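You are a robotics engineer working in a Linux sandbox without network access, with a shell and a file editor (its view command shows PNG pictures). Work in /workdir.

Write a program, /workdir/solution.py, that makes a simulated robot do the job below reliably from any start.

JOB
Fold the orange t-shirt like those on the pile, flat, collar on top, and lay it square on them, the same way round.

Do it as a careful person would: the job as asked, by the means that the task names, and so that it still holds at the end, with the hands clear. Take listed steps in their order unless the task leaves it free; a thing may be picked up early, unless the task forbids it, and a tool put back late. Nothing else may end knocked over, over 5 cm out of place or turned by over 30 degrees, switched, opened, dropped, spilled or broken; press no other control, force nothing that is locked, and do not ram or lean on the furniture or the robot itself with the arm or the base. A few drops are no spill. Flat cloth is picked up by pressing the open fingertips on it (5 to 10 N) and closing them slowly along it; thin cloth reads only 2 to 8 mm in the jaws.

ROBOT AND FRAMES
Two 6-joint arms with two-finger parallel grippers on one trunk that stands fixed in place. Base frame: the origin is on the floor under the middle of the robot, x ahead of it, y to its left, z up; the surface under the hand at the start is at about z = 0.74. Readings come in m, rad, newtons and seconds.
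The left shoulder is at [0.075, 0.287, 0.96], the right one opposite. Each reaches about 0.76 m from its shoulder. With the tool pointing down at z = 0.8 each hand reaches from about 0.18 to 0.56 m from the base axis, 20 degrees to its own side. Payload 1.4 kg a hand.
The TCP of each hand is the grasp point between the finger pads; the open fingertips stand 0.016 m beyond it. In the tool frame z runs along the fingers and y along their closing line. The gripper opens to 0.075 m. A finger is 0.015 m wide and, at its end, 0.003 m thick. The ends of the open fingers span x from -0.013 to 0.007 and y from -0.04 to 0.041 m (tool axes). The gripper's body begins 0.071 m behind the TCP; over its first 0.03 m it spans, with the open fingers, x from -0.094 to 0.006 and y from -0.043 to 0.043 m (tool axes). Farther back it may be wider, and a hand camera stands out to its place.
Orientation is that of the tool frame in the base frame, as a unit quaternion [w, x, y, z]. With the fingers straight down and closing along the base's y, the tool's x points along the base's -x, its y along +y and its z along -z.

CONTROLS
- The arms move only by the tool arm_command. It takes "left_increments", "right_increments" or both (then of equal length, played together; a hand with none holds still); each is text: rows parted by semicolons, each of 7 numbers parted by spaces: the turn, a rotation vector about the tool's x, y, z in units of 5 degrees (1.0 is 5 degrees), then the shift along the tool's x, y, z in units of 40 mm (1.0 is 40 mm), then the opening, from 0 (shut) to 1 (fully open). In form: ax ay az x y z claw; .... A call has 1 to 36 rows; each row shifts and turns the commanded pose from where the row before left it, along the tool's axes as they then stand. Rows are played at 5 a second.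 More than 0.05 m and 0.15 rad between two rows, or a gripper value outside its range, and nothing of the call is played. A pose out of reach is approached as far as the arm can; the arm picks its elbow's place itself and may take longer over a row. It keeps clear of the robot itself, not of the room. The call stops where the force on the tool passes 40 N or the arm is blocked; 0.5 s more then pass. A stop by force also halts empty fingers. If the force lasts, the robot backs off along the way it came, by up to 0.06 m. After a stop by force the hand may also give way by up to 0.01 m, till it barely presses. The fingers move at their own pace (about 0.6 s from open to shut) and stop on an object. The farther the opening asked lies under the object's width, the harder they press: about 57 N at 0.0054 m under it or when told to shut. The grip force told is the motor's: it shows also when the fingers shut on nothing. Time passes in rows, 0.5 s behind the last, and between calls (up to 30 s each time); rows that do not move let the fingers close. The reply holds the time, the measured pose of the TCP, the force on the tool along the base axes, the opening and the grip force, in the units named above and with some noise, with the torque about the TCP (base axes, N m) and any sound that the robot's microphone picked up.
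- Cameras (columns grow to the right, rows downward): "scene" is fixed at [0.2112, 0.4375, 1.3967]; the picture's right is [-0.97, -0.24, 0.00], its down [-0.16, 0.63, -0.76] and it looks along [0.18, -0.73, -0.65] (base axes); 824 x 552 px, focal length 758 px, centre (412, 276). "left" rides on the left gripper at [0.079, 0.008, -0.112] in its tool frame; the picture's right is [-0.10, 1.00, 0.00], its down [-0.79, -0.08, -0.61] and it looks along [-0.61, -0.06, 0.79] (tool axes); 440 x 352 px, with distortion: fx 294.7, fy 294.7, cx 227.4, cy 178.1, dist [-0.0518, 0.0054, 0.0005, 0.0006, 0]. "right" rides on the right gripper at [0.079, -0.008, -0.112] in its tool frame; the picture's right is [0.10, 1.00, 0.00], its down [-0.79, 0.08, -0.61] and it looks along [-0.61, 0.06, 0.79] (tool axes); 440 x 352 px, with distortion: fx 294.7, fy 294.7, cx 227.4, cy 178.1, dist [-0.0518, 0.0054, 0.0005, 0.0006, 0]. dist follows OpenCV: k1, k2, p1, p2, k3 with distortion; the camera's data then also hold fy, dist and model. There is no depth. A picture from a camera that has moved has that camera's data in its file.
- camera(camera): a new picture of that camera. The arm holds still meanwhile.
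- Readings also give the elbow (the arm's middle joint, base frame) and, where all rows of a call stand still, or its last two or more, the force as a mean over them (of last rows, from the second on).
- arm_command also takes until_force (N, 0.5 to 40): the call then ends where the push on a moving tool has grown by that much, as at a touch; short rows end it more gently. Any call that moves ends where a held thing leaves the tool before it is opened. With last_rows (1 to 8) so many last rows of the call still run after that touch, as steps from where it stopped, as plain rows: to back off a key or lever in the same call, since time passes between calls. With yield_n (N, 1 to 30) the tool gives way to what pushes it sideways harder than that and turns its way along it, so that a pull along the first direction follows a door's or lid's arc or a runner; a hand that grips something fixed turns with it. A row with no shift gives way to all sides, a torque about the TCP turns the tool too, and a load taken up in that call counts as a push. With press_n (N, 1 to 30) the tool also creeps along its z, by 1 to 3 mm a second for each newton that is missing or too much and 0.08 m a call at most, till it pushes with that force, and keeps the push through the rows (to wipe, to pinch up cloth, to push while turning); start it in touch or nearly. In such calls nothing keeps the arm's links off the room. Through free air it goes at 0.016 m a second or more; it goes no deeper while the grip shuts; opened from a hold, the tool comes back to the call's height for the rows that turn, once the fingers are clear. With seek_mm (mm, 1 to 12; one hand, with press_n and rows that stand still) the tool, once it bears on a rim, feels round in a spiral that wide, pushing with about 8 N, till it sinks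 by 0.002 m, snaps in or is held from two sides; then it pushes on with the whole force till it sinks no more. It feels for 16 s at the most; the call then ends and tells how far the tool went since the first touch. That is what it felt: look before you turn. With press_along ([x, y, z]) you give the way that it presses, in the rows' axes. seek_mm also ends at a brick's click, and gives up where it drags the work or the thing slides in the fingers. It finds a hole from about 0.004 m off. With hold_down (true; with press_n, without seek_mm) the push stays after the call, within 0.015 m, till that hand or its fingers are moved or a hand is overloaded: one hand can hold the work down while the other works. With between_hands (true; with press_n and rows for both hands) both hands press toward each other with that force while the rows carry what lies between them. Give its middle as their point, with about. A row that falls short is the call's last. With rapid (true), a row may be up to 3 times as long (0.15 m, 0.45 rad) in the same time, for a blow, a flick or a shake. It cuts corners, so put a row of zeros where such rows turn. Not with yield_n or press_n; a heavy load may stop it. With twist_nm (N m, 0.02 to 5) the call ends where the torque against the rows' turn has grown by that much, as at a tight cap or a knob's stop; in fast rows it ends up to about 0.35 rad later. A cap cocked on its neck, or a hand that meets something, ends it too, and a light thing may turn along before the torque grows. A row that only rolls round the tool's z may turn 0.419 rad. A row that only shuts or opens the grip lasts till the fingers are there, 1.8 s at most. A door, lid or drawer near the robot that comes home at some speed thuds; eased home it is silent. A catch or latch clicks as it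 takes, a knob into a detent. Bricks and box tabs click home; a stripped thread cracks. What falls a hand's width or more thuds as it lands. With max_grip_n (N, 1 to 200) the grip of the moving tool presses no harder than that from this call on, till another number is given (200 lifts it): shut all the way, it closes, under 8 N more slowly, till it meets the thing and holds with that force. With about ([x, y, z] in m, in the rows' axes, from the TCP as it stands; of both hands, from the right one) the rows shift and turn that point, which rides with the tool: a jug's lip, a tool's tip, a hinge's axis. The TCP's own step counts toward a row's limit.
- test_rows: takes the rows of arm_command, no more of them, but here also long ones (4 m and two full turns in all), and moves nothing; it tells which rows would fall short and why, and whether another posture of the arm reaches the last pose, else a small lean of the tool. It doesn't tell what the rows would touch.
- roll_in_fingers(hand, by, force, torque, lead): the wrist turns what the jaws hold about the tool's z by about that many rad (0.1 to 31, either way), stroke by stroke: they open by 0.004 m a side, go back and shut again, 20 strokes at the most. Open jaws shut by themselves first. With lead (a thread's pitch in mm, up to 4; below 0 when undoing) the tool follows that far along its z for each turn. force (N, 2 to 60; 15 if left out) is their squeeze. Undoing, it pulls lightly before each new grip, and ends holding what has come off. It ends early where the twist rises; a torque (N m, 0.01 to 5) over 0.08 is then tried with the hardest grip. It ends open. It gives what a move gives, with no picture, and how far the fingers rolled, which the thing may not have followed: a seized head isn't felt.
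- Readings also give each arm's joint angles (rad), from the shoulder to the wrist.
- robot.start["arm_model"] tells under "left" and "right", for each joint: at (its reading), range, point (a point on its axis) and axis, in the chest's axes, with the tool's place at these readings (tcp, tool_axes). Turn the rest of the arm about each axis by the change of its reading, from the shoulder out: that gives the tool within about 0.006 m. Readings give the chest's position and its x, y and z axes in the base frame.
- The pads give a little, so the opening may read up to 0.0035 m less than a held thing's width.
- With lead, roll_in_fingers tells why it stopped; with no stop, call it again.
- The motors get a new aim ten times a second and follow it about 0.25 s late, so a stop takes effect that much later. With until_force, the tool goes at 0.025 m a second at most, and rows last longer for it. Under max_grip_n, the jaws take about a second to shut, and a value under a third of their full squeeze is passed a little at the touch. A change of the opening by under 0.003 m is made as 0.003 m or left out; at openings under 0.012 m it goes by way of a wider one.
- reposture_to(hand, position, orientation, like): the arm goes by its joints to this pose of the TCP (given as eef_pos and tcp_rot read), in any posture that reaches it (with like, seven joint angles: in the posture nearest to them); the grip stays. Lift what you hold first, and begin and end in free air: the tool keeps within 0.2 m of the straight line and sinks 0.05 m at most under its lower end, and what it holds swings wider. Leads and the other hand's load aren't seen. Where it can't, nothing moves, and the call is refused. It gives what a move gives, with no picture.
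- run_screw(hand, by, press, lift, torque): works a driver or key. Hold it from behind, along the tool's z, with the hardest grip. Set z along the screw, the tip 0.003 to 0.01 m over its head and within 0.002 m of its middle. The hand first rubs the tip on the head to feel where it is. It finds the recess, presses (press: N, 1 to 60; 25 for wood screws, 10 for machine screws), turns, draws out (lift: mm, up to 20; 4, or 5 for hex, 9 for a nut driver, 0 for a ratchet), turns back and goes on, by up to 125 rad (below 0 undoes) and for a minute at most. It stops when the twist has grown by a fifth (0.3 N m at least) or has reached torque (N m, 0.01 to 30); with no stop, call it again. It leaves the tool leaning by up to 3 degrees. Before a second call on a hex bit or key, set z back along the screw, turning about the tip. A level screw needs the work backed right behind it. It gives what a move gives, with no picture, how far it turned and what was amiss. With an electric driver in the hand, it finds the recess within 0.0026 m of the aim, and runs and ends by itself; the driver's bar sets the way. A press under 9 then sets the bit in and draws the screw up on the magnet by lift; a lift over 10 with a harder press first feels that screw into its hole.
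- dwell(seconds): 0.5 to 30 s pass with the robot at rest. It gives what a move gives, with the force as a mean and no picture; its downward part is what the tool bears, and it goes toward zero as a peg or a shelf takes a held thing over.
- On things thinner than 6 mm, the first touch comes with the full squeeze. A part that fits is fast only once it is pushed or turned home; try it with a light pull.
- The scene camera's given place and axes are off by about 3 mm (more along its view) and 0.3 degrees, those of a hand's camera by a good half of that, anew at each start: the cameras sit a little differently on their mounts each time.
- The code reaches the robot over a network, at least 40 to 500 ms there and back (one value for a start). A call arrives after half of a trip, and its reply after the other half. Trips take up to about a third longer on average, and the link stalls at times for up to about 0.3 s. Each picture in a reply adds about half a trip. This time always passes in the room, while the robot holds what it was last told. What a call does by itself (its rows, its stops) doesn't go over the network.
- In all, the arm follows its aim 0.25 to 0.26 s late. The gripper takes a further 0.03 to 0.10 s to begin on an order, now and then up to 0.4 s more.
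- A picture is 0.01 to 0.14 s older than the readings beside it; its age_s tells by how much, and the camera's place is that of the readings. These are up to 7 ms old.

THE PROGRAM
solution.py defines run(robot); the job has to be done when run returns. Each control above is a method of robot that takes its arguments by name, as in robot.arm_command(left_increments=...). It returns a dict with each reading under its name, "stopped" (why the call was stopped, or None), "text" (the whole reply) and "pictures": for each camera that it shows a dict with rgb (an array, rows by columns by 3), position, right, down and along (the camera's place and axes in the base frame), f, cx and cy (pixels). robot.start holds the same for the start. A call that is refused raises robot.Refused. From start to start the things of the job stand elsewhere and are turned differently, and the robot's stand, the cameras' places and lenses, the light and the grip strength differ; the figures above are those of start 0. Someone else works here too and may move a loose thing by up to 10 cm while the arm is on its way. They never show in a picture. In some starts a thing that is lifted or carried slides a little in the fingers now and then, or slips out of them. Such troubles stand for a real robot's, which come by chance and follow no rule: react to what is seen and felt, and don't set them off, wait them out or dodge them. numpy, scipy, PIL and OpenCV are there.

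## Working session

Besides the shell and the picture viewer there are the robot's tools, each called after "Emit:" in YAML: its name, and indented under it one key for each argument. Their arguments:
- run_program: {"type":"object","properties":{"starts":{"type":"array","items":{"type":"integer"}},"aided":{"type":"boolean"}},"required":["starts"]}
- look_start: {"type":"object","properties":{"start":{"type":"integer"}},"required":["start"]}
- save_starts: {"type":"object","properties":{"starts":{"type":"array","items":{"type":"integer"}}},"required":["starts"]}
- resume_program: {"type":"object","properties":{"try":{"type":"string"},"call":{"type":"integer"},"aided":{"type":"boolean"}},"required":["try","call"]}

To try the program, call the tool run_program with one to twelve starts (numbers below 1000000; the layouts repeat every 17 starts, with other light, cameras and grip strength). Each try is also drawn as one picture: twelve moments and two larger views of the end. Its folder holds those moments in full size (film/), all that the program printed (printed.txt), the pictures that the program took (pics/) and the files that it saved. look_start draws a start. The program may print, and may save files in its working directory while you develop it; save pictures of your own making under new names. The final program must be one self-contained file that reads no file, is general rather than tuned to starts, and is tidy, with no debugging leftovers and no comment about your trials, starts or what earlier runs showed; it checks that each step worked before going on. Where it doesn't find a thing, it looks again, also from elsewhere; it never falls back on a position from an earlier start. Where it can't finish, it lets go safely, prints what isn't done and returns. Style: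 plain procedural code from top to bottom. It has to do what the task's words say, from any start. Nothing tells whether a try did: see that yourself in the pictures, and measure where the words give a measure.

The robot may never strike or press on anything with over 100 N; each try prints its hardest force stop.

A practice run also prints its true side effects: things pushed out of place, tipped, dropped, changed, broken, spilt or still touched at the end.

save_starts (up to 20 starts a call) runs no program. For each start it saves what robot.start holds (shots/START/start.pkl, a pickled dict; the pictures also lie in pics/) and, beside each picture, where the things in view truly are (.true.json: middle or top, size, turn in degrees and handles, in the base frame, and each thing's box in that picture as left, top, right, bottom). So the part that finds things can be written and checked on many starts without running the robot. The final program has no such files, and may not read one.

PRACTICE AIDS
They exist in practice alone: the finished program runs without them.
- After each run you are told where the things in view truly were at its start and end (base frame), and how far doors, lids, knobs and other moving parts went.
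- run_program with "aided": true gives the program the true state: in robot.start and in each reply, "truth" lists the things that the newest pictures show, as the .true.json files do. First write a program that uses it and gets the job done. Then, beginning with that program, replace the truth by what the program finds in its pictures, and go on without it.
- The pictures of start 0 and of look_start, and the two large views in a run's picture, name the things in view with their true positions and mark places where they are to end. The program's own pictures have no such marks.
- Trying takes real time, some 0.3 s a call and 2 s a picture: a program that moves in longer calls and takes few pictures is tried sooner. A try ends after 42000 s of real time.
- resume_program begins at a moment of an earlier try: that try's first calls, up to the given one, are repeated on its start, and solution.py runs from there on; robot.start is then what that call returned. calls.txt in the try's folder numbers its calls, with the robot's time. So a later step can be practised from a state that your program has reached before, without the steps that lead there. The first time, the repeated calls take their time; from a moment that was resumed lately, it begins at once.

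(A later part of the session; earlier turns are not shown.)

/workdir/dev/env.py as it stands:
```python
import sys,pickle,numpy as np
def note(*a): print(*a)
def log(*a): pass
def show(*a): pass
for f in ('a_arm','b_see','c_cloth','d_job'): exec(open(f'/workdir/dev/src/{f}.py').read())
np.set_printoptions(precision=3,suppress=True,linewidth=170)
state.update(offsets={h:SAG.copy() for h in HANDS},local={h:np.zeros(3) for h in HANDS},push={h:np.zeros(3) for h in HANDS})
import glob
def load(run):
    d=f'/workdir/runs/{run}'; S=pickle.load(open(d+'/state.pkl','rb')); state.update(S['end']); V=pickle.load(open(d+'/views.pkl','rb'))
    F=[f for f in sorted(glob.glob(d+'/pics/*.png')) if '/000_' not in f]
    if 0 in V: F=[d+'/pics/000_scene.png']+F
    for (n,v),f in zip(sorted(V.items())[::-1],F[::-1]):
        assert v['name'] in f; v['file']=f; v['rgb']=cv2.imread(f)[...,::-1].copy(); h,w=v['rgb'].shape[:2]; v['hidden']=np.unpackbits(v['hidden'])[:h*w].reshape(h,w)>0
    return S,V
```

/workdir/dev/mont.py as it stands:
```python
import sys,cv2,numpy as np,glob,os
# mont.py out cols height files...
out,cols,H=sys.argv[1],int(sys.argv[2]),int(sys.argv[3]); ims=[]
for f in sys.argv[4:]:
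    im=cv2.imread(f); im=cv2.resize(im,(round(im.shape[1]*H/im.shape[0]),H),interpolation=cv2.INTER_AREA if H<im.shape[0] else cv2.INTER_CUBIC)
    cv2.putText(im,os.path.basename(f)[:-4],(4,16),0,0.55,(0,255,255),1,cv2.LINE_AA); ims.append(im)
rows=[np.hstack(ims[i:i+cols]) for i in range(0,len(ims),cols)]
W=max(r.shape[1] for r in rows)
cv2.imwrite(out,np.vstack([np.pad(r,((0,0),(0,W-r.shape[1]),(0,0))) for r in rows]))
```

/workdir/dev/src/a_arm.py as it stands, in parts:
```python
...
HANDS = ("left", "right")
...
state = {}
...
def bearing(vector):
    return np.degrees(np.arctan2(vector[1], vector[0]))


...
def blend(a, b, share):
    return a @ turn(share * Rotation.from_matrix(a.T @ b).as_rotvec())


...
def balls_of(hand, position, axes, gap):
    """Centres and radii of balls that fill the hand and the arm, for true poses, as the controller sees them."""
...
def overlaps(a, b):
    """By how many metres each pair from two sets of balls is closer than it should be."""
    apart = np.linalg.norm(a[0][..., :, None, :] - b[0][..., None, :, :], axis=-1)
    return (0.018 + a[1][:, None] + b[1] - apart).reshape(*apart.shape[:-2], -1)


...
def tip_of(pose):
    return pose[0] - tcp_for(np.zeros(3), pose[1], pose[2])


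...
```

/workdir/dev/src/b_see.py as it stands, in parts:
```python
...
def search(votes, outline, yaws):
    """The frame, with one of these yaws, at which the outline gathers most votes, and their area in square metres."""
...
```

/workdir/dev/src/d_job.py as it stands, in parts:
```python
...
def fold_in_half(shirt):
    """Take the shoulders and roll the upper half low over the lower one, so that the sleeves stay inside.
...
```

View /tmp/f.png

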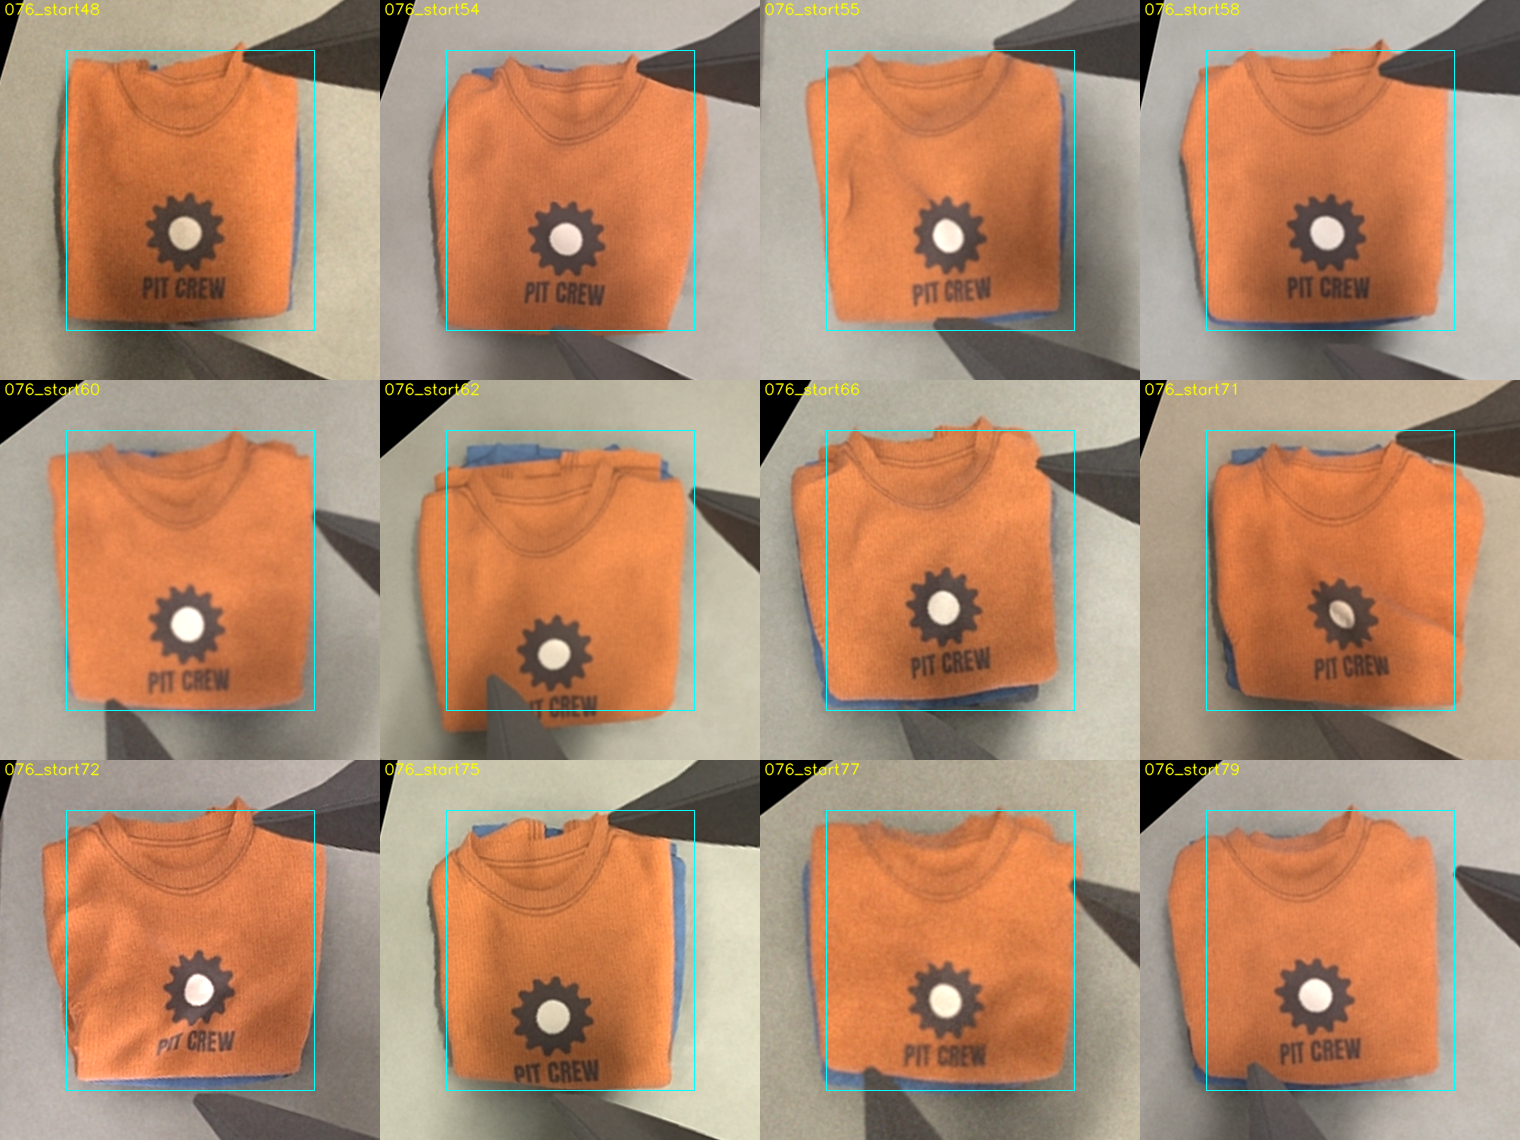

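```bash
cd /workdir/runs && for r in 62 71 54 79 66; do echo "== $r"; grep "## stage\|TELL start\|TELL high\|TELL top\|## gap\|pinch left" 076_start$r/log.txt | tail -8 | grep -v "^   pinch.*lean [^-23]" | cut -c1-150 | head -6; grep "## folded" 076_start$r/log.txt | tail -4 | cut -c1-70| head -2; done; grep -n "^\[\(7[5-9]\|8[0-9]\|9[0-3]\)\]" 076_start75/log.txt | cut -c1-150 | head -30
```

```text
== 62
## stage [-0.022 -0.008  6.507]
   pinch left [0.478 0.184] change 0 lean -2.0 tilt 0.0
TELL start blue [0, 0] 0 [[-120, -389, 22], [112, -354, 9], [78, -170, 8], [-145, -200, 15]] sep 30 top 0.779
## gap 0.0077
TELL high blue [0, 4] 1 [[-90, -141, 21], [102, -133, 22], [99, 10, 147], [-107, 10, 155]] sep 60 top 0.942
TELL top blue [0, 4] 1 [[-103, -103, 60], [123, -93, 36], [95, 101, 52], [-115, 88, 60]] sep 58 top 0.822
## folded [0.486 0.129 0.508 1.   ] 0.83 [0.946 0.    0.    0.   ]
## folded [0.395 0.404 0.395 1.   ] 0.78 [0.875 0.    0.    0.   ]
== 71
## stage [-0.012 -0.015 -0.845]
   pinch left [0.479 0.096] change 0 lean -2.0 tilt -0.0
TELL start blue [0, 0] 0 [[-132, -385, 24], [81, -393, 20], [89, -205, 12], [-131, -194, 24]] sep 23 top 0.779
## gap 0.0062
TELL high blue [0, 0] 0 [[-104, -148, 59], [93, -129, 10], [105, -31, 169], [-91, 23, 144]] sep 75 top 0.956
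TELL top blue [0, 0] 0 [[-112, -114, 64], [90, -123, 33], [92, 92, 51], [-104, 79, 52]] sep 77 top 0.835
## folded [ 0.453  0.05  -0.128  1.   ] 0.85 [0.732 0.    0.    0.   ]
## folded [ 0.497  0.342 -0.113  1.   ] 0.84 [0.929 0.    0.    0.   ]
== 54
## stage [ 0.007 -0.014  2.713]
   pinch left [0.493 0.105] change 0 lean -2.0 tilt -0.0
TELL start blue [0, 0] 0 [[-110, -384, 25], [106, -383, 7], [98, -195, 2], [-120, -193, 22]] sep 19 top 0.781
## gap 0.0076
TELL high blue [0, 0] 0 [[-122, -121, 47], [90, -125, 36], [92, -18, 155], [-109, 25, 175]] sep 64 top 0.961
TELL top blue [0, 0] 0 [[-124, -81, 64], [87, -114, 52], [95, 93, 61], [-113, 111, 55]] sep 62 top 0.83
## folded [ 0.469  0.056 -0.074  1.   ] 0.84 [0.518 0.    0.    0.   ]
## folded [ 0.498  0.349 -0.122  1.   ] 0.86 [0.911 0.    0.    0.   ]
== 79
## stage [-0.009  0.008  3.878]
   pinch left [0.485 0.205] change 0 lean -0.0 tilt -0.0
TELL start blue [0, 0] 0 [[-110, -376, 15], [114, -351, 8], [89, -163, 13], [-121, -182, 27]] sep 46 top 0.784
## gap 0.0074
TELL high blue [-10, 32] 4 [[-97, -134, 26], [102, -110, 22], [78, 21, 166], [-95, 29, 146]] sep 68 top 0.957
TELL top blue [-10, 32] 4 [[-103, -96, 58], [103, -86, 42], [74, 132, 68], [-105, 105, 65]] sep 72 top 0.833
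## folded [0.488 0.153 0.461 1.   ] 0.88 [0.    0.696 0.    0.   ]
## folded [0.392 0.407 0.393 1.   ] 0.8 [0.857 0.    0.    0.   ]
== 66
## stage [-0.019  0.    -1.223]
   pinch left [0.582 0.245] change 0 lean -3.0 tilt -8.0
TELL start blue [0, 0] 0 [[-118, -367, 34], [101, -365, 2], [105, -189, 10], [-116, -181, 25]] sep 17 top 0.783
## gap 0.0072
TELL high blue [-3, 15] 2 [[-91, -127, 38], [122, -102, 27], [91, 17, 163], [-93, 22, 158]] sep 49 top 0.951
TELL top blue [-6, 29] 7 [[-87, -95, 71], [126, -75, 31], [80, 126, 66], [-106, 95, 60]] sep 45 top 0.827
## folded [0.579 0.191 0.321 1.   ] 0.91 [0.679 0.    0.    0.   ]
## folded [0.503 0.461 0.343 1.   ] 0.81 [0.875 0.    0.    0.   ]
115:[75] travel<park<look_with_both t=146.7 w=763 n=13 r tip=[ 0.311 -0.444  0.933] err=[ 1.  7. -2.] F=[ 2. -0.  0.] gap=0.0748 gf=0
118:[76] show<fold camera {'camera': 'scene'} w=764
122:[77] travel<fold_in_half<attempt t=150.7 w=767 n=14 l tip=[0.649 0.1   0.817] err=[-0.  1. -0.] F=[-6.  2. -0.] gap=0.055 gf=0
123:[77] travel<fold_in_half<attempt t=150.7 w=767 n=14 r tip=[ 0.657 -0.06   0.814] err=[-2. -0. -2.] F=[-6. -1.  1.] gap=0.0548 gf=0
124:[78] fold_in_half<attempt<fold t=151.9 w=767 n=2 l tip=[0.647 0.1   0.78 ] err=[-4.  2.  1.] F=[-3.  0.  0.] gap=0.055 gf=0
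125:[78] fold_in_half<attempt<fold t=151.9 w=767 n=2 r tip=[ 0.659 -0.06   0.777] err=[-0. -0. -1.] F=[ 2. -0.  0.] gap=0.0548 gf=0
126:[79] settle<fold_in_half<attempt camera {'camera': 'left'} w=768
128:[80] settle<fold_in_half<attempt camera {'camera': 'right'} w=769
130:[81] pinch<fold_in_half<attempt t=153.6 w=784 n=3 l tip=[0.641 0.099 0.748] err=[-2. -2.  5.] F=[-6.  2.  6.] gap=0.055 gf=0
131:[81] pinch<fold_in_half<attempt t=153.6 w=784 n=3 r tip=[ 0.648 -0.063  0.747] err=[1. 2. 4.] F=[-1. -0.  4.] gap=0.0548 gf=0
134:[82] pinch<fold_in_half<attempt t=154.4 w=802 n=1 l tip=[0.643 0.098 0.747] err=[ 0. -3.  8.] F=[-7.  2.  9.] gap=0.0552 gf=0
136:[83] pinch<fold_in_half<attempt t=156.9 w=857 n=9 l tip=[0.633 0.079 0.749] err=[16. -4. 13.] F=[-2.  4. 10.] gap=0.0042 gf=10
137:[83] pinch<fold_in_half<attempt t=156.9 w=857 n=9 r tip=[ 0.631 -0.047  0.748] err=[14.  4. 10.] F=[ 5. -0.  3.] gap=0.0028 gf=56
138:[84] fold_in_half<attempt<fold t=157.7 w=876 n=1 l tip=[0.634 0.077 0.751] err=[ 8. -2.  6.] F=[-4.  2.  2.] gap=0.004 gf=10
139:[84] fold_in_half<attempt<fold t=157.7 w=876 n=1 r tip=[ 0.635 -0.043  0.752] err=[6. 3. 6.] F=[-4. -2.  1.] gap=0.0028 gf=56
140:[85] fold_in_half<attempt<fold t=162.9 w=983 n=25 l tip=[0.278 0.049 0.798] err=[52. 10. 41.] F=[-3.  2. -1.] gap=0.004 gf=9
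141:[85] fold_in_half<attempt<fold t=162.9 w=983 n=25 r tip=[ 0.279 -0.085  0.798] err=[45.  6. 37.] F=[ 0.  1. -1.] gap=0.0026 gf=56
143:[86] let_go<attempt<fold t=164.7 w=1018 n=5 l tip=[0.278 0.049 0.825] err=[ 0. -1. -2.] F=[ 1. -1. -1.] gap=0.0304 gf=0
144:[87] let_go<attempt<fold t=165.8 w=1039 n=2 l tip=[0.281 0.048 0.885] err=[ 3. -1. -3.] F=[ 0. -0. -1.] gap=0.0304 gf=0
145:[88] let_go<attempt<fold t=167.6 w=1064 n=5 r tip=[ 0.283 -0.081  0.826] err=[ 3.  4. -2.] F=[-0. -0. -1.] gap=0.0304 gf=0
146:[89] let_go<attempt<fold t=168.6 w=1064 n=2 r tip=[ 0.283 -0.079  0.887] err=[ 4.  7. -0.] F=[ 0. -1. -1.] gap=0.0304 gf=0
147:[90] travel<park<let_go t=173.3 w=1068 n=20 l tip=[0.312 0.457 0.938] err=[-2. -0.  3.] F=[2. 1. 0.] gap=0.0748 gf=0
148:[90] travel<park<let_go t=173.3 w=1068 n=20 r tip=[ 0.315 -0.449  0.938] err=[5. 3. 3.] F=[ 2. -1.  2.] gap=0.0748 gf=0
149:[91] travel<look_at<look_with_both t=176.5 w=1070 n=12 l tip=[ 0.377 -0.001  1.092] err=[ 3.  0. -2.] F=[-3.  1. -3.] gap=0.0748 gf=0
150:[92] look_at<look_with_both<find_again camera {'camera': 'left'} w=1071
151:[93] travel<park<look_with_both t=179.8 w=1073 n=12 l tip=[0.31  0.453 0.939] err=[-4. -4.  3.] F=[2. 0. 1.] gap=0.0748 gf=0
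```

```bash
cd /workdir/runs && grep "pat_flat\|TELL top\|TELL end" 076_start62/log.txt | cut -c1-150; for r in 48 54 55 58 60 66 71 72 75 77 79; do echo -n "$r: "; grep "TELL top\|TELL end" 076_start$r/log.txt | python3 -c "
import sys,re,ast,numpy as np
C=[np.array(ast.literal_eval(re.search(r'\[\[.*\]\]',l).group(0))) for l in sys.stdin]
print([(c-C[0])[:,:2].T.tolist() for c in (C[1],C[-1])])"; done
```

```text
TELL top blue [0, 4] 1 [[-103, -103, 60], [123, -93, 36], [95, 101, 52], [-115, 88, 60]] sep 58 top 0.822
[104] travel<pat_flat t=225.1 w=1739 n=18 l tip=[0.34  0.331 0.889] err=[ 6.  4. -9.] F=[-0. -0.  1.] gap=0.075 gf=0
[105] pat_flat t=227.4 w=1770 n=8 l tip=[0.345 0.328 0.835] err=[ 11.   1. -14.] F=[-1. -0. -1.] gap=0.075 gf=0
[106] pat_flat t=229.5 w=1810 n=7 l tip=[0.328 0.364 0.835] err=[ 12.   2. -14.] F=[ 1. -0. -1.] gap=0.075 gf=0
[107] pat_flat t=231.6 w=1849 n=7 l tip=[0.311 0.402 0.835] err=[ 14.   5. -14.] F=[ 2. -1. -1.] gap=0.075 gf=0
[108] tell<pat_flat camera {'camera': 'left'} w=1853
TELL top blue [0, 4] 1 [[-126, -99, 51], [102, -91, 51], [74, 106, 52], [-147, 88, 48]] sep 58 top 0.815
[109] pat_flat t=234.2 w=1888 n=8 l tip=[0.363 0.452 0.834] err=[ 10.   3. -16.] F=[ 1. -0. -0.] gap=0.03 gf=0
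[110] pat_flat t=236.3 w=1920 n=7 l tip=[0.396 0.469 0.832] err=[ 12.   3. -17.] F=[-1.  1. -1.] gap=0.03 gf=0
[111] tell<pat_flat camera {'camera': 'left'} w=1923
TELL top blue [0, 4] 1 [[-126, -86, 53], [102, -78, 51], [73, 119, 52], [-148, 101, 45]] sep 59 top 0.81
[112] pat_flat t=238.7 w=1952 n=7 l tip=[0.429 0.482 0.829] err=[ 13.   1. -20.] F=[ 1. -0. -1.] gap=0.03 gf=0
TELL end blue [0, 4] 1 [[-126, -86, 53], [102, -77, 51], [73, 120, 51], [-148, 103, 45]] sep 59 top 0.81
48: [[[-2, 0, 0, -6], [1, 0, 0, -1]], [[-1, 0, 1, -6], [1, -1, 0, -1]]]
54: [[[1, -1, 0, -4], [0, -1, 0, 0]], [[1, -1, 3, -5], [0, -1, 1, 0]]]
55: [[[-4, -1, 0, -3], [3, 0, 0, -2]], [[-4, 0, 4, -5], [4, 0, -1, -2]]]
58: [[[1, 0, 0, -2], [2, 0, 0, -1]], [[1, 0, 1, -2], [2, 0, -1, -1]]]
60: [[[1, 0, 0, -3], [-1, 0, 0, -1]], [[1, 0, 4, -7], [-1, 0, 0, -2]]]
66: [[[-3, 0, 0, -6], [1, 0, 0, -3]], [[-3, 0, 1, -7], [2, 1, 4, -3]]]
71: [[[-8, 0, -2, -5], [1, 0, 1, -3]], [[-8, 0, 1, -5], [1, 0, 3, -3]]]
72: [[[-1, 0, 0, -5], [1, 0, 0, -1]], [[-1, 0, 1, -5], [1, 1, 0, 0]]]
75: [[[-1, 0, 0, -2], [1, 0, 2, 0]], [[-1, 0, -1, -5], [1, 1, 11, 0]]]
77: [[[0, 0, 0, -7], [0, 1, 0, -2]], [[0, 0, 8, -7], [0, 0, -2, 0]]]
79: [[[-4, 1, 0, -6], [0, 1, 0, -4]], [[-4, 1, 2, -9], [0, 1, 2, -2]]]
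```

```bash
cd /workdir/runs && for r in 48 54 55 58 60 66 71 72 75 77 79; do echo "$r $(grep "\] pat_flat" 076_start$r/log.txt | sed -n '1p;3p;5p' | grep -o "err=\[[^]]*\]" | tr '\n' ' ')"; done; cd ../dev;  python3 mont.py /tmp/m.png 4 352 $(ls /workdir/runs/076_start62/pics/*_left.png | tail -4)
```

```text
48 err=[ 4.  0. -1.] err=[ 3.  1. -2.] err=[ 6.  1. -4.] 
54 err=[ 4.  5. -3.] err=[ 4.  0. -4.] err=[ 4.  6. -2.] 
55 err=[ 5.  4. -5.] err=[ 5.  3. -5.] err=[ 4.  3. -3.] 
58 err=[ 6.  2. -6.] err=[ 4.  2. -6.] err=[ 5.  4. -6.] 
60 err=[ 6.  0. -5.] err=[ 5.  1. -5.] err=[ 5.  2. -5.] 
66 err=[ 0.  2. -2.] err=[ 7.  0. -6.] err=[ 2.  3. -5.] 
71 err=[ 7. -1. -5.] err=[ 6.  1. -6.] err=[ 8.  2. -5.] 
72 err=[ 5.  4. -4.] err=[ 4.  5. -5.] err=[ 3.  5. -1.] 
75 err=[ 2.  4. -0.] err=[3. 3. 2.] err=[ 4.  4. -2.] 
77 err=[ 6.  3. -3.] err=[ 6.  2. -2.] err=[ 6.  2. -2.] 
79 err=[ 8. -1. -4.] err=[ 3.  4. -5.] err=[ 3.  1. -5.] 
```

View /tmp/m.png

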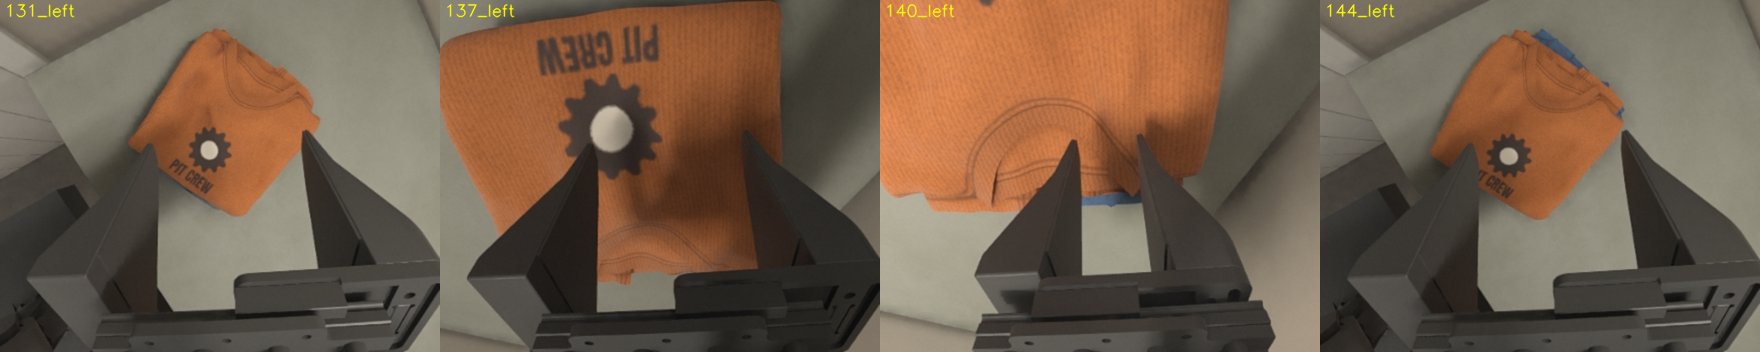

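```bash
cd /workdir/dev && cat > t44.py <<'P'
from env import *
import env
run,n=sys.argv[1],int(sys.argv[2])
S=pickle.load(open(f'/workdir/runs/{run}/state.pkl','rb')); state.update(S[n][1] or S[n][0]); L=pickle.load(open(f'/workdir/runs/{run}/log.pkl','rb')); state['reply']=[r for k,t,r,c in L if k==n][0]
print(state['local'],state['push'],state['shirt']['outline'][[2,-3]])
class Stop(Exception): pass
calls=[]
def mv(paths,step=0.04):
    calls.append(paths)
    if step==0.035:
        for k in range(10):
            for f in (0,0.33,0.66):
                P={h:(paths[h][k][0]*(1-f)+f*paths[h][k+1][0],blend(paths[h][k][1],paths[h][k+1][1],f),0.004) for h in HANDS}
                B=[balls_of(h,*P[h]) for h in HANDS]; o=overlaps(*B); i=np.unravel_index(o.argmax(),(len(B[0][1]),)*2)
                if o.max()>-0.012: print(k,f,round(o.max(),4),int(i[0]),int(i[1]),[tip_of(P[h]).round(3) for h in HANDS],[round(bearing(-P[h][1][:,0])) for h in HANDS])
        raise Stop
env.move=mv; env.travel=lambda *a:0; env.settle=lambda *a:0; env.pinch=lambda *a:0
try: env.fold_in_half(state['shirt'])
except Stop: pass
P
python3 t44.py 076_start75 84; grep "## fit\|## settle\|Trying\|no hold\|pinch<fold_side" /workdir/runs/076_start75/log.txt | head -30 | cut -c1-160 | grep -v "n=[13] "
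```

```text
{'left': array([ 0.007, -0.003,  0.003]), 'right': array([0.009, 0.004, 0.   ])} {'left': array([0., 0., 0.]), 'right': array([0., 0., 0.])} [[ 0.47   0.093]
 [ 0.47  -0.098]]
0 0 -0.0034 4 9 [array([0.621, 0.08 , 0.76 ]), array([ 0.634, -0.046,  0.76 ])] [-39, 51]
0 0.33 -0.0039 4 9 [array([0.617, 0.08 , 0.77 ]), array([ 0.63 , -0.046,  0.77 ])] [-41, 52]
0 0.66 -0.0045 4 9 [array([0.613, 0.08 , 0.78 ]), array([ 0.625, -0.047,  0.78 ])] [-42, 54]
1 0 -0.0052 4 9 [array([0.608, 0.08 , 0.79 ]), array([ 0.621, -0.048,  0.79 ])] [-44, 55]
1 0.33 -0.007 4 9 [array([0.597, 0.079, 0.798]), array([ 0.61 , -0.049,  0.798])] [-48, 60]
1 0.66 -0.0093 4 9 [array([0.585, 0.079, 0.806]), array([ 0.598, -0.051,  0.806])] [-53, 64]
4 0 -0.0099 9 4 [array([0.469, 0.071, 0.825]), array([ 0.482, -0.063,  0.825])] [-91, 107]
4 0.33 -0.0023 9 4 [array([0.451, 0.069, 0.825]), array([ 0.464, -0.064,  0.825])] [-95, 114]
4 0.66 0.0007 9 4 [array([0.433, 0.068, 0.825]), array([ 0.446, -0.066,  0.825])] [-100, 121]
5 0 -0.0008 9 4 [array([0.415, 0.066, 0.825]), array([ 0.428, -0.068,  0.825])] [-104, 128]
5 0.33 0.0008 9 4 [array([0.398, 0.065, 0.825]), array([ 0.411, -0.069,  0.825])] [-107, 131]
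5 0.66 0.0006 9 4 [array([0.382, 0.063, 0.825]), array([ 0.395, -0.071,  0.825])] [-110, 134]
6 0 -0.0011 9 4 [array([0.365, 0.062, 0.825]), array([ 0.378, -0.072,  0.825])] [-113, 138]
6 0.33 -0.0011 9 4 [array([0.351, 0.06 , 0.821]), array([ 0.365, -0.074,  0.822])] [-117, 141]
6 0.66 -0.0013 9 4 [array([0.338, 0.059, 0.818]), array([ 0.351, -0.075,  0.818])] [-120, 143]
7 0 -0.0015 9 4 [array([0.324, 0.058, 0.815]), array([ 0.337, -0.076,  0.815])] [-124, 146]
7 0.33 -0.0012 9 4 [array([0.307, 0.056, 0.81 ]), array([ 0.321, -0.078,  0.81 ])] [-124, 146]
7 0.66 -0.0009 9 4 [array([0.291, 0.055, 0.805]), array([ 0.304, -0.079,  0.805])] [-124, 146]
8 0 -0.0006 9 4 [array([0.274, 0.053, 0.8  ]), array([ 0.287, -0.081,  0.8  ])] [-125, 146]
8 0.33 0.0241 9 4 [array([0.263, 0.052, 0.793]), array([ 0.276, -0.082,  0.793])] [-130, 142]
8 0.66 0.0249 9 4 [array([0.251, 0.051, 0.787]), array([ 0.264, -0.083,  0.787])] [-135, 137]
9 0 -0.0006 9 4 [array([0.239, 0.05 , 0.78 ]), array([ 0.253, -0.084,  0.78 ])] [-140, 132]
9 0.33 -0.0004 9 4 [array([0.234, 0.049, 0.773]), array([ 0.248, -0.085,  0.773])] [-141, 130]
9 0.66 -0.0004 9 4 [array([0.23 , 0.049, 0.766]), array([ 0.243, -0.085,  0.767])] [-142, 128]
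## settle right [ 5. -1.] 0.99 120
[22] pinch<fold_side<attempt t=42.1 w=73 n=9 r tip=[0.188 0.148 0.747] err=[-5.  7.  8.] F=[ 1.  5. 10.] gap=0.0 gf=43
## fit flat [ 0.19  -0.025] 3.9 [] 0.98
## settle right [2. 2.] 0.98 117
[40] pinch<fold_side<attempt t=75.7 w=218 n=9 r tip=[0.188 0.145 0.746] err=[-4.  7.  8.] F=[1. 5. 9.] gap=0.0032 gf=8
## settle left [20. -7.] 0.98 53
[45] pinch<fold_side<attempt t=84.0 w=350 n=9 l tip=[0.529 0.266 0.74 ] err=[-2.  4.  6.] F=[-5.  2.  9.] gap=0.0018 gf=56
## fit half [ 0.185 -0.023] 5.5 [-0.005 -0.001 -0.003 -0.     0.    -0.     0.001 -0.    -0.   ] 0.99
## settle left [7. 7.] 0.98 123
[61] pinch<fold_side<attempt t=116.5 w=513 n=9 l tip=[ 0.209 -0.205  0.746] err=[ -1. -10.  11.] F=[ 5. -2. 11.] gap=0.004 gf=7
## settle right [18.  8.] 0.98 50
[66] pinch<fold_side<attempt t=124.7 w=650 n=9 r tip=[ 0.564 -0.25   0.74 ] err=[-1. -2.  7.] F=[ 2. -1. 15.] gap=0.0018 gf=21
## fit strip [ 0.182 -0.025] 5.7 [-0.009 -0.004 -0.015 -0.005 -0.014 -0.009  0.001  0.003 -0.004] 0.96
## settle left [ 7. -3.] 0.99 76
## settle right [9. 4.] 0.85 106
## fit folded [ 0.321 -0.009] 3.2 [ 0.012 -0.015  0.003] 0.83
## fit folded [0.419 0.17 ] -0.8 [ 0.003 -0.011  0.002] 0.77
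## fit folded [0.421 0.173] 88.2 [-0.031  0.022 -0.003] 0.63
## fit folded [0.42 0.17] 178.5 [ 0.003 -0.011  0.   ] 0.73
## fit folded [0.422 0.173] 268.2 [-0.031  0.024 -0.   ] 0.65
## fit folded [0.42  0.168] -3.0 [ 0.002 -0.017  0.002] 0.91
## fit folded [0.421 0.168] 87.2 [-0.041  0.024 -0.002] 0.88
## fit folded [0.42  0.168] 177.1 [ 0.002 -0.017  0.001] 0.91
```

```bash
cd /workdir/dev && ls && wc -l src/*.py && cat mk.sh && cat src/a_arm.py
```

```text
camerr.py
crop.py
e1.py
e2.py
e3.py
ed.py
env.py
fake.py
fin.py
fins.py
gm_left.npy
gm_right.npy
kin.py
lb.py
lg.sh
lib.py
lib0.py
lib1.py
lib2.py
log.pkl
mk.sh
mont.py
old
ov.py
src
state.pkl
t.py
t10.py
t11.py
t12.py
t13.py
t14.py
t15.py
t16.py
t17.py
t18.py
t19.py
t2.py
t20.py
t21.py
t22.py
t23.py
t24.py
t25.py
t26.py
t27.py
t28.py
t29.py
t3.py
t30.py
t31.py
t32.py
t33.py
t34.py
t35.py
t36.py
t4.py
t40.py
t41.py
t42.py
t43.py
t44.py
t5.py
t6.py
t7.py
t8.py
t9.py
var.sh
vis0.py
  324 src/a_arm.py
  301 src/b_see.py
  113 src/c_cloth.py
  414 src/d_job.py
   74 src/dbg.py
   35 src/x50.py
   36 src/x51.py
   36 src/x52.py
   27 src/x53.py
   28 src/x60.py
   38 src/x61.py
   39 src/x62.py
   12 src/x63.py
   11 src/x64.py
   39 src/x70.py
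 1527 total
#!/bin/sh
# mk.sh [experiment|-] [run call] : dev build; the state is that at the call's end (commands) with what was known before the next call
cd /workdir/dev/src; cat a_arm.py b_see.py c_cloth.py d_job.py dbg.py > /workdir/solution.py
if [ -n "$1" ] && [ "$1" != - ]; then cat "$1" >> /workdir/solution.py; fi
if [ -n "$2" ]; then python3 - "$2" "$3" >> /workdir/solution.py <<'P'
import sys,pickle,base64
S=pickle.load(open(f'/workdir/runs/{sys.argv[1]}/state.pkl','rb')); n=int(sys.argv[2])
a,b=S[n]; s={**(b or S['end']),**{k:a[k] for k in ('command','local','push')}}
print(f"RESUME=({n},{base64.b64encode(pickle.dumps(s))!r})")
P
fi
from contextlib import suppress

import cv2
import numpy as np
from scipy.linalg import block_diag
from scipy.spatial.transform import Rotation

HANDS = ("left", "right")
SIDE = {"left": 1, "right": -1}
OTHER = {"left": "right", "right": "left"}
TABLE = 0.74
PILE_TOP = TABLE + 0.041
OPEN = 0.075
UP = np.array([0.0, 0.0, 1.0])

state = {}


class Trouble(Exception):
    """A step has failed; the text tells what is not done."""


# ---------------------------------------------------------------- geometry

def turn(vector):
    return Rotation.from_rotvec(vector).as_matrix()


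def heading(degrees):
    return np.array([np.cos(np.radians(degrees)), np.sin(np.radians(degrees)), 0.0])


def bearing(vector):
    return np.degrees(np.arctan2(vector[1], vector[0]))


def wrapped(angle):
    return (angle + np.pi) % (2 * np.pi) - np.pi


def unit(vector):
    return vector / (np.linalg.norm(vector, axis=-1, keepdims=True) + 1e-12)


def tool(yaw, tilt=0.0, toward=None):
    """Fingers down and closing across the heading yaw; their tips lean by tilt toward a heading."""
    axis = heading((yaw if toward is None else toward) - 90)
    return turn(np.radians(tilt) * axis) @ turn(np.radians(yaw) * UP) @ np.diag([-1.0, 1.0, -1.0])


def placed(outline, frame):
    """An outline's points on the table for a frame (x, y, yaw in rad, scale)."""
    c, s = np.cos(frame[2]), np.sin(frame[2])
    return frame[:2] + frame[3] * np.asarray(outline) @ np.array([[c, s], [-s, c]])


def within(points, frame):
    """Points on the table as along and across a frame."""
    return placed(np.asarray(points)[..., :2] - frame[:2], np.array([0, 0, -frame[2], 1]))


def blend(a, b, share):
    return a @ turn(share * Rotation.from_matrix(a.T @ b).as_rotvec())


# ---------------------------------------------------------------- the arms' build

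UPPER_ARM, FOREARM, FOREARM_BEND = 0.264, 0.2523, 0.2409
WRIST, HAND_LENGTH, HAND_OFFSET = 0.074, 0.1664, 0.0439
# Balls that stand for the hand: x, y, z (tool axes), radius, and the way that they follow the opening.
HAND_BALLS = np.array([[x, s * y, z, radius, s * follows] for s in (-1, 1) for x, y, z, radius, follows in (
    (0.003, 0.002, 0.011, 0.01, 0.5), (-0.002, 0.018, -0.02, 0.012, 0.5), (-0.062, 0.023, -0.057, 0.008, 0.5),
    (-0.004, 0.051, -0.053, 0.014, 0), (-0.085, 0.051, -0.068, 0.012, 0))]
    + [[-0.05, 0, -0.11, 0.028, 0], [-0.046, 0, -0.17, 0.036, 0], [0.089, 0, -0.125, 0.012, 0], [0.028, 0, -0.115, 0.013, 0]])
FINGERTIPS = [0, 5]
SAG = np.array([0, 0.01, 0, 0.025, 0, 0])
STAND_FRONT, STAND_TOP = 0.163, 0.864
WALL_RANGE = 0.56, 0.69


def shoulder(hand):
    return np.array([0.06, 0.3 * SIDE[hand], 0.96])


def joints(hand, position, axes):
    """Joint angles for tool poses, and how far the elbow has to stretch."""
    x, y, z = axes[..., 0], axes[..., 1], axes[..., 2]
    wrist = position - HAND_LENGTH * z - HAND_OFFSET * x - shoulder(hand)
    swing = np.arctan2(wrist[..., 1], wrist[..., 0])
    c, s = np.cos(swing), np.sin(swing)
    pitch = np.arctan2(-z[..., 2], z[..., 0] * c + z[..., 1] * s)
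    yaw = np.arcsin(np.clip(z[..., 1] * c - z[..., 0] * s, -1, 1))
    back = np.stack([np.sin(pitch) * c, np.sin(pitch) * s, np.cos(pitch)], -1)
    roll = np.arctan2((y * back).sum(-1), -(x * back).sum(-1))
    out = np.hypot(wrist[..., 0], wrist[..., 1]) - 0.02 - WRIST * np.cos(pitch)
    high = wrist[..., 2] + WRIST * np.sin(pitch)
    stretch = np.hypot(out, high)
    span, rise = np.clip(stretch, 0.05, UPPER_ARM + FOREARM - 1e-6), np.arctan2(high, out)
    upper = rise + np.arccos(np.clip((UPPER_ARM ** 2 + span ** 2 - FOREARM ** 2) / (2 * UPPER_ARM * span), -1, 1))
    fore = rise - np.arccos(np.clip((FOREARM ** 2 + span ** 2 - UPPER_ARM ** 2) / (2 * FOREARM * span), -1, 1))
    fore = fore - FOREARM_BEND
    return np.stack([swing, np.pi / 2 - upper, upper - fore, pitch + fore, yaw, roll], -1), stretch


def links_of(hand, angles):
    """The places of shoulder, elbow and wrist, the way the wrist points, and the normal of the arm's plane."""
    swing, lift, elbow, pitch = (angles[..., k, None] for k in range(4))
    out = np.cos(swing) * [1, 0, 0] + np.sin(swing) * [0, 1, 0]
    upper = np.pi / 2 - lift
    fore = upper - elbow
    ways = [np.cos(a) * out + np.sin(a) * UP for a in (upper, fore + FOREARM_BEND, fore - pitch)]
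    root = shoulder(hand) + 0.02 * out
    bend = root + UPPER_ARM * ways[0]
    return root, bend, bend + FOREARM * ways[1], ways[2], np.cross(UP, out)


def tool_pose(hand, angles):
    """Tool poses for joint angles."""
    _, _, wrist, way, across = links_of(hand, angles)
    yaw, roll = angles[..., 4, None], angles[..., 5, None]
    back = np.cross(way, across)
    z = np.cos(yaw) * way + np.sin(yaw) * across
    x = -np.cos(roll) * back + np.sin(roll) * np.cross(back, z)
    return wrist + WRIST * way + HAND_LENGTH * z + HAND_OFFSET * x, np.stack([x, np.cross(z, x), z], -1)


def balls_of(hand, position, axes, gap):
    """Centres and radii of balls that fill the hand and the arm, for true poses, as the controller sees them."""
    angles = joints(hand, position - state["local"][hand], axes)[0] - state["offsets"][hand]
    position, axes = tool_pose(hand, angles)
    local = HAND_BALLS[:, :3] + np.multiply.outer(gap, HAND_BALLS[:, 4:] * [0, 1, 0])
    root, bend, wrist, way, across = links_of(hand, angles)
    arm = [(wrist, 0.03), (wrist + WRIST * way + 0.063 * np.cross(way, across), 0.036), (bend, 0.07)]
    arm += [(bend + f * (wrist - bend), 0.045) for f in (0.25, 0.5, 0.75)]
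    arm += [(bend + f * (root - bend), 0.045) for f in (0.25, 0.5)]
    centres = np.concatenate([position[..., None, :] + np.einsum("...ij,...kj->...ki", axes, local),
                              np.stack([centre for centre, _ in arm], -2)], -2)
    return centres, np.r_[HAND_BALLS[:, 3], [radius for _, radius in arm]]


def overlaps(a, b):
    """By how many metres each pair from two sets of balls is closer than it should be."""
    apart = np.linalg.norm(a[0][..., :, None, :] - b[0][..., None, :, :], axis=-1)
    return (0.018 + a[1][:, None] + b[1] - apart).reshape(*apart.shape[:-2], -1)


def shifted(hand, position, axes, offsets):
    """The pose that results when the joints stand off by these angles."""
    angles = joints(hand, position, axes)[0]
    (p0, r0), (p1, r1) = tool_pose(hand, angles), tool_pose(hand, angles + offsets)
    return position + p1 - p0, r1 @ np.swapaxes(r0, -1, -2) @ axes


def strains(hand, position, axes, gap):
    """By how many metres true poses overstep the arm's reach, its joints' ends, the stand, table, pile and wall."""
    angles, stretch = joints(hand, position - state["local"][hand], axes)
    angles = angles - state["offsets"][hand]
    centres, radii = balls = balls_of(hand, position, axes, gap)
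    front, top = centres[..., 0] - STAND_FRONT - 0.004, centres[..., 2] - STAND_TOP - 0.009
    stand = np.where((front > 0) & (top > 0), np.hypot(front, top), np.maximum(front, top))
    table = np.delete(TABLE - 0.004 + radii - centres[..., 2], FINGERTIPS, -1)
    if "pile" in state:
        beyond = np.abs(within(centres[..., :len(HAND_BALLS), :], state["pile"]["frame"])) - state["pile"]["outline"][2]
        beyond = np.concatenate([beyond, centres[..., :len(HAND_BALLS), 2:] - PILE_TOP], -1)
        clear = np.linalg.norm(np.maximum(beyond, 0), axis=-1) + np.minimum(beyond.max(-1), 0)
        wall = np.clip(state["pile"]["frame"][1] + 0.19, *WALL_RANGE)
        table = np.concatenate([table, HAND_BALLS[:, 3] - 0.004 - clear, centres[..., 1] + radii - wall], -1)
    reach = np.stack([0.19 - stretch, stretch - 0.508, 0.2 * (-1.2 - angles[..., 1])], -1)
    return np.concatenate([reach, 0.2 * (np.abs(angles[..., 3:]) - [1.5, 1.45, 2.0]), radii - stand, table], -1), balls


def tcp_for(tip, axes, gap=0.0):
    """The TCP that puts the middle between the fingertips over tip, their lowest corner at its height."""
    lever = axes @ np.array([-0.003, 0, 0.016])
    lever[..., 2] -= 0.01 * np.abs(axes[..., 2, 0]) + (gap / 2 + 0.002) * np.abs(axes[..., 2, 1])
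    return tip - lever


def tip_of(pose):
    return pose[0] - tcp_for(np.zeros(3), pose[1], pose[2])


def plan(goals, weights=None, smooth=1.0):
    """Poses for each hand's list of (tip, axes, gap) goals, turned no more than reach and room call for.

    A hand's weights tell how much a turn about the vertical, the tool's x and the tool's y is shunned.
    """
    hands, count = list(goals), max(len(path) for path in goals.values())
    tips, wanted, gaps = ({hand: np.array([path[min(k, len(path) - 1)][part] for k in range(count)])
                           for hand, path in goals.items()} for part in range(3))
    size = 3 * len(hands)

    def poses_of(turns):
        poses = {}
        for k, hand in enumerate(hands):
            yaw, lean, tilt = (turn((turns[..., 3 * k + i, None] * axis).reshape(-1, 3)).reshape(*turns.shape[:-1], 3, 3)
                               for i, axis in enumerate((UP, [1, 0, 0], [0, 1, 0])))
            axes = yaw @ wanted[hand] @ lean @ tilt
            poses[hand] = tcp_for(tips[hand], axes, gaps[hand]), axes, gaps[hand]
        return poses

    def faults_of(turns):
        faults, balls = zip(*[strains(hand, *pose) for hand, pose in poses_of(turns).items()])
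        return np.concatenate(faults + ((overlaps(*balls),) if len(balls) == 2 else ()), -1)

    prior = np.kron(np.eye(count), np.diag(np.ravel([(weights or {}).get(hand, (1, 1, 1)) for hand in hands]) ** 2))
    steps = np.kron(np.diff(np.eye(count), axis=0), np.eye(size))
    prior = prior + smooth ** 2 * steps.T @ steps
    turns = np.zeros((count, size))
    for round_ in range(45):
        faults = faults_of(turns + 1e-4 * np.eye(size + 1, size, -1)[:, None])
        softness = 0.0012 + 0.01 * 0.85 ** round_
        costs = 0.15 * np.logaddexp(0, faults / softness)
        slopes = (costs[1:] - costs[0]) / 1e-4
        normal = prior + block_diag(*np.einsum("ink,jnk->nij", slopes, slopes))
        step = -np.linalg.solve(normal, prior @ turns.ravel() + np.einsum("ink,nk->ni", slopes, costs[0]).ravel())
        turns += 0.6 * step.reshape(count, size) / max(1, np.abs(step).max() / 0.25)
    worst = faults_of(turns).max(-1)
    if worst.max() > 0.004:
        raise Trouble("out of reach: " + ", ".join(f"{hand} hand at {tips[hand][worst.argmax()].round(2)}" for hand in hands))
    return {hand: list(zip(*poses)) for hand, poses in poses_of(turns).items()}


def pose_near(hand, tip, axes, gap=0.0):
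    return plan({hand: [(tip, axes, gap)]})[hand][0]


# ---------------------------------------------------------------- moving

def read_pose(hand):
    w, x, y, z = state["reply"][hand + "_tcp_rot"]
    return np.array(state["reply"][hand + "_eef_pos"]), Rotation.from_quat([x, y, z, w]).as_matrix()


def gap_of(hand):
    return state["reply"][hand + "_finger_gap"]


def true_pose(hand):
    position, axes = shifted(hand, *read_pose(hand), state["offsets"][hand])
    return position + state["local"][hand], axes, gap_of(hand)


def to_command(hand, pose):
    position, axes = shifted(hand, pose[0] - state["local"][hand], pose[1], -state["offsets"][hand])
    return position + state["push"][hand], axes, pose[2]


def aim_of(hand):
    """The true pose that the hand was last sent to."""
    position, axes, gap = state["command"][hand]
    position, axes = shifted(hand, position - state["push"][hand], axes, state["offsets"][hand])
    return position + state["local"][hand], axes, gap


def rows_between(a, b, step):
    angle = Rotation.from_matrix(a[1].T @ b[1]).magnitude()
    return max(1, int(np.ceil(max(np.linalg.norm(b[0] - a[0]) / step, angle / 0.145) - 0.02)))


def move(paths, step=0.04):
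    """Lead the hands through their lists of true poses (TCP, axes, gap), in step with each other."""
    length = max(len(path) for path in paths.values())
    poses = {hand: [state["command"][hand]] for hand in paths}
    for k in range(length):
        goals = {hand: to_command(hand, path[min(k, len(path) - 1)]) for hand, path in paths.items()}
        count = max(rows_between(poses[hand][-1], goals[hand], step) for hand in paths)
        for hand, b in goals.items():
            a = poses[hand][-1]
            poses[hand] += [(a[0] + (b[0] - a[0]) * f, blend(a[1], b[1], f), a[2] + (b[2] - a[2]) * f)
                            for f in np.arange(1, count + 1) / count]
    for first in range(0, len(next(iter(poses.values()))) - 1, 36):
        parts = {hand: poses[hand][first:first + 37] for hand in paths}
        rows = {hand + "_increments": ";".join(map(row_text, part, part[1:])) for hand, part in parts.items()}
        state["command"] |= {hand: part[-1] for hand, part in parts.items()}  #D
        reply = state["reply"] = state["robot"].arm_command(**rows)
        state["command"] |= {hand: part[-1] for hand, part in parts.items()}
        short = max(np.linalg.norm(read_pose(hand)[0] - state["command"][hand][0]) for hand in paths)
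        if reply["stopped"] or ("out of reach" in reply["text"] and short > 0.02):
            for hand in paths:
                state["command"][hand] = (*read_pose(hand), state["command"][hand][2])
            raise Trouble(f"the arm fell short of its way ({reply['stopped'] or 'out of reach'})")


def row_text(a, b):
    angles = np.degrees(Rotation.from_matrix(a[1].T @ b[1]).as_rotvec()) / 5
    shift = a[1].T @ (b[0] - a[0]) / 0.04
    return " ".join(f"{value:.5f}" for value in (*angles, *shift, np.clip(b[2] / OPEN, 0, 1)))


def travel(goals):
    """Take empty hands to these poses by evenly turning joints, keeping them off the table."""
    paths = {}
    for hand, goal in goals.items():
        state["local"][hand], state["push"][hand] = np.zeros(3), np.zeros(3)
        start = aim_of(hand)
        a, b = joints(hand, *start[:2])[0], joints(hand, *goal[:2])[0]
        positions, axes = tool_pose(hand, a + (b - a) * np.linspace(0, 1, 121)[1:-1, None])
        lowest = min(start[0][2], goal[0][2], 0.9)
        paths[hand] = [start] + [(np.maximum(p, [-1, -1, lowest]), r, goal[2]) for p, r in zip(positions, axes)] + [goal]
    keep = [0]
    for k in range(1, 120):
        if any(rows_between(path[keep[-1]], path[k + 1], 0.045) > 1 for path in paths.values()):
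            keep.append(k)
    move({hand: [path[k] for k in keep[1:] + [120]] for hand, path in paths.items()}, 0.048)


def parked(hand):
    return np.array([0.3, 0.45 * SIDE[hand], 0.95]), tool(20 * SIDE[hand], 15), OPEN


def park(hands=HANDS):
    away = [hand for hand in hands if np.linalg.norm(aim_of(hand)[0] - parked(hand)[0]) > 0.03]
    if away:
        travel({hand: parked(hand) for hand in away})


def begin(robot):
    state.update(robot=robot, reply=robot.start, offsets={}, local={}, push={}, command={}, repeats=0)
    for hand in HANDS:
        state["offsets"][hand] = SAG.copy()
        state["local"][hand], state["push"][hand] = np.zeros(3), np.zeros(3)
        state["command"][hand] = (*read_pose(hand), min(gap_of(hand), OPEN))
```

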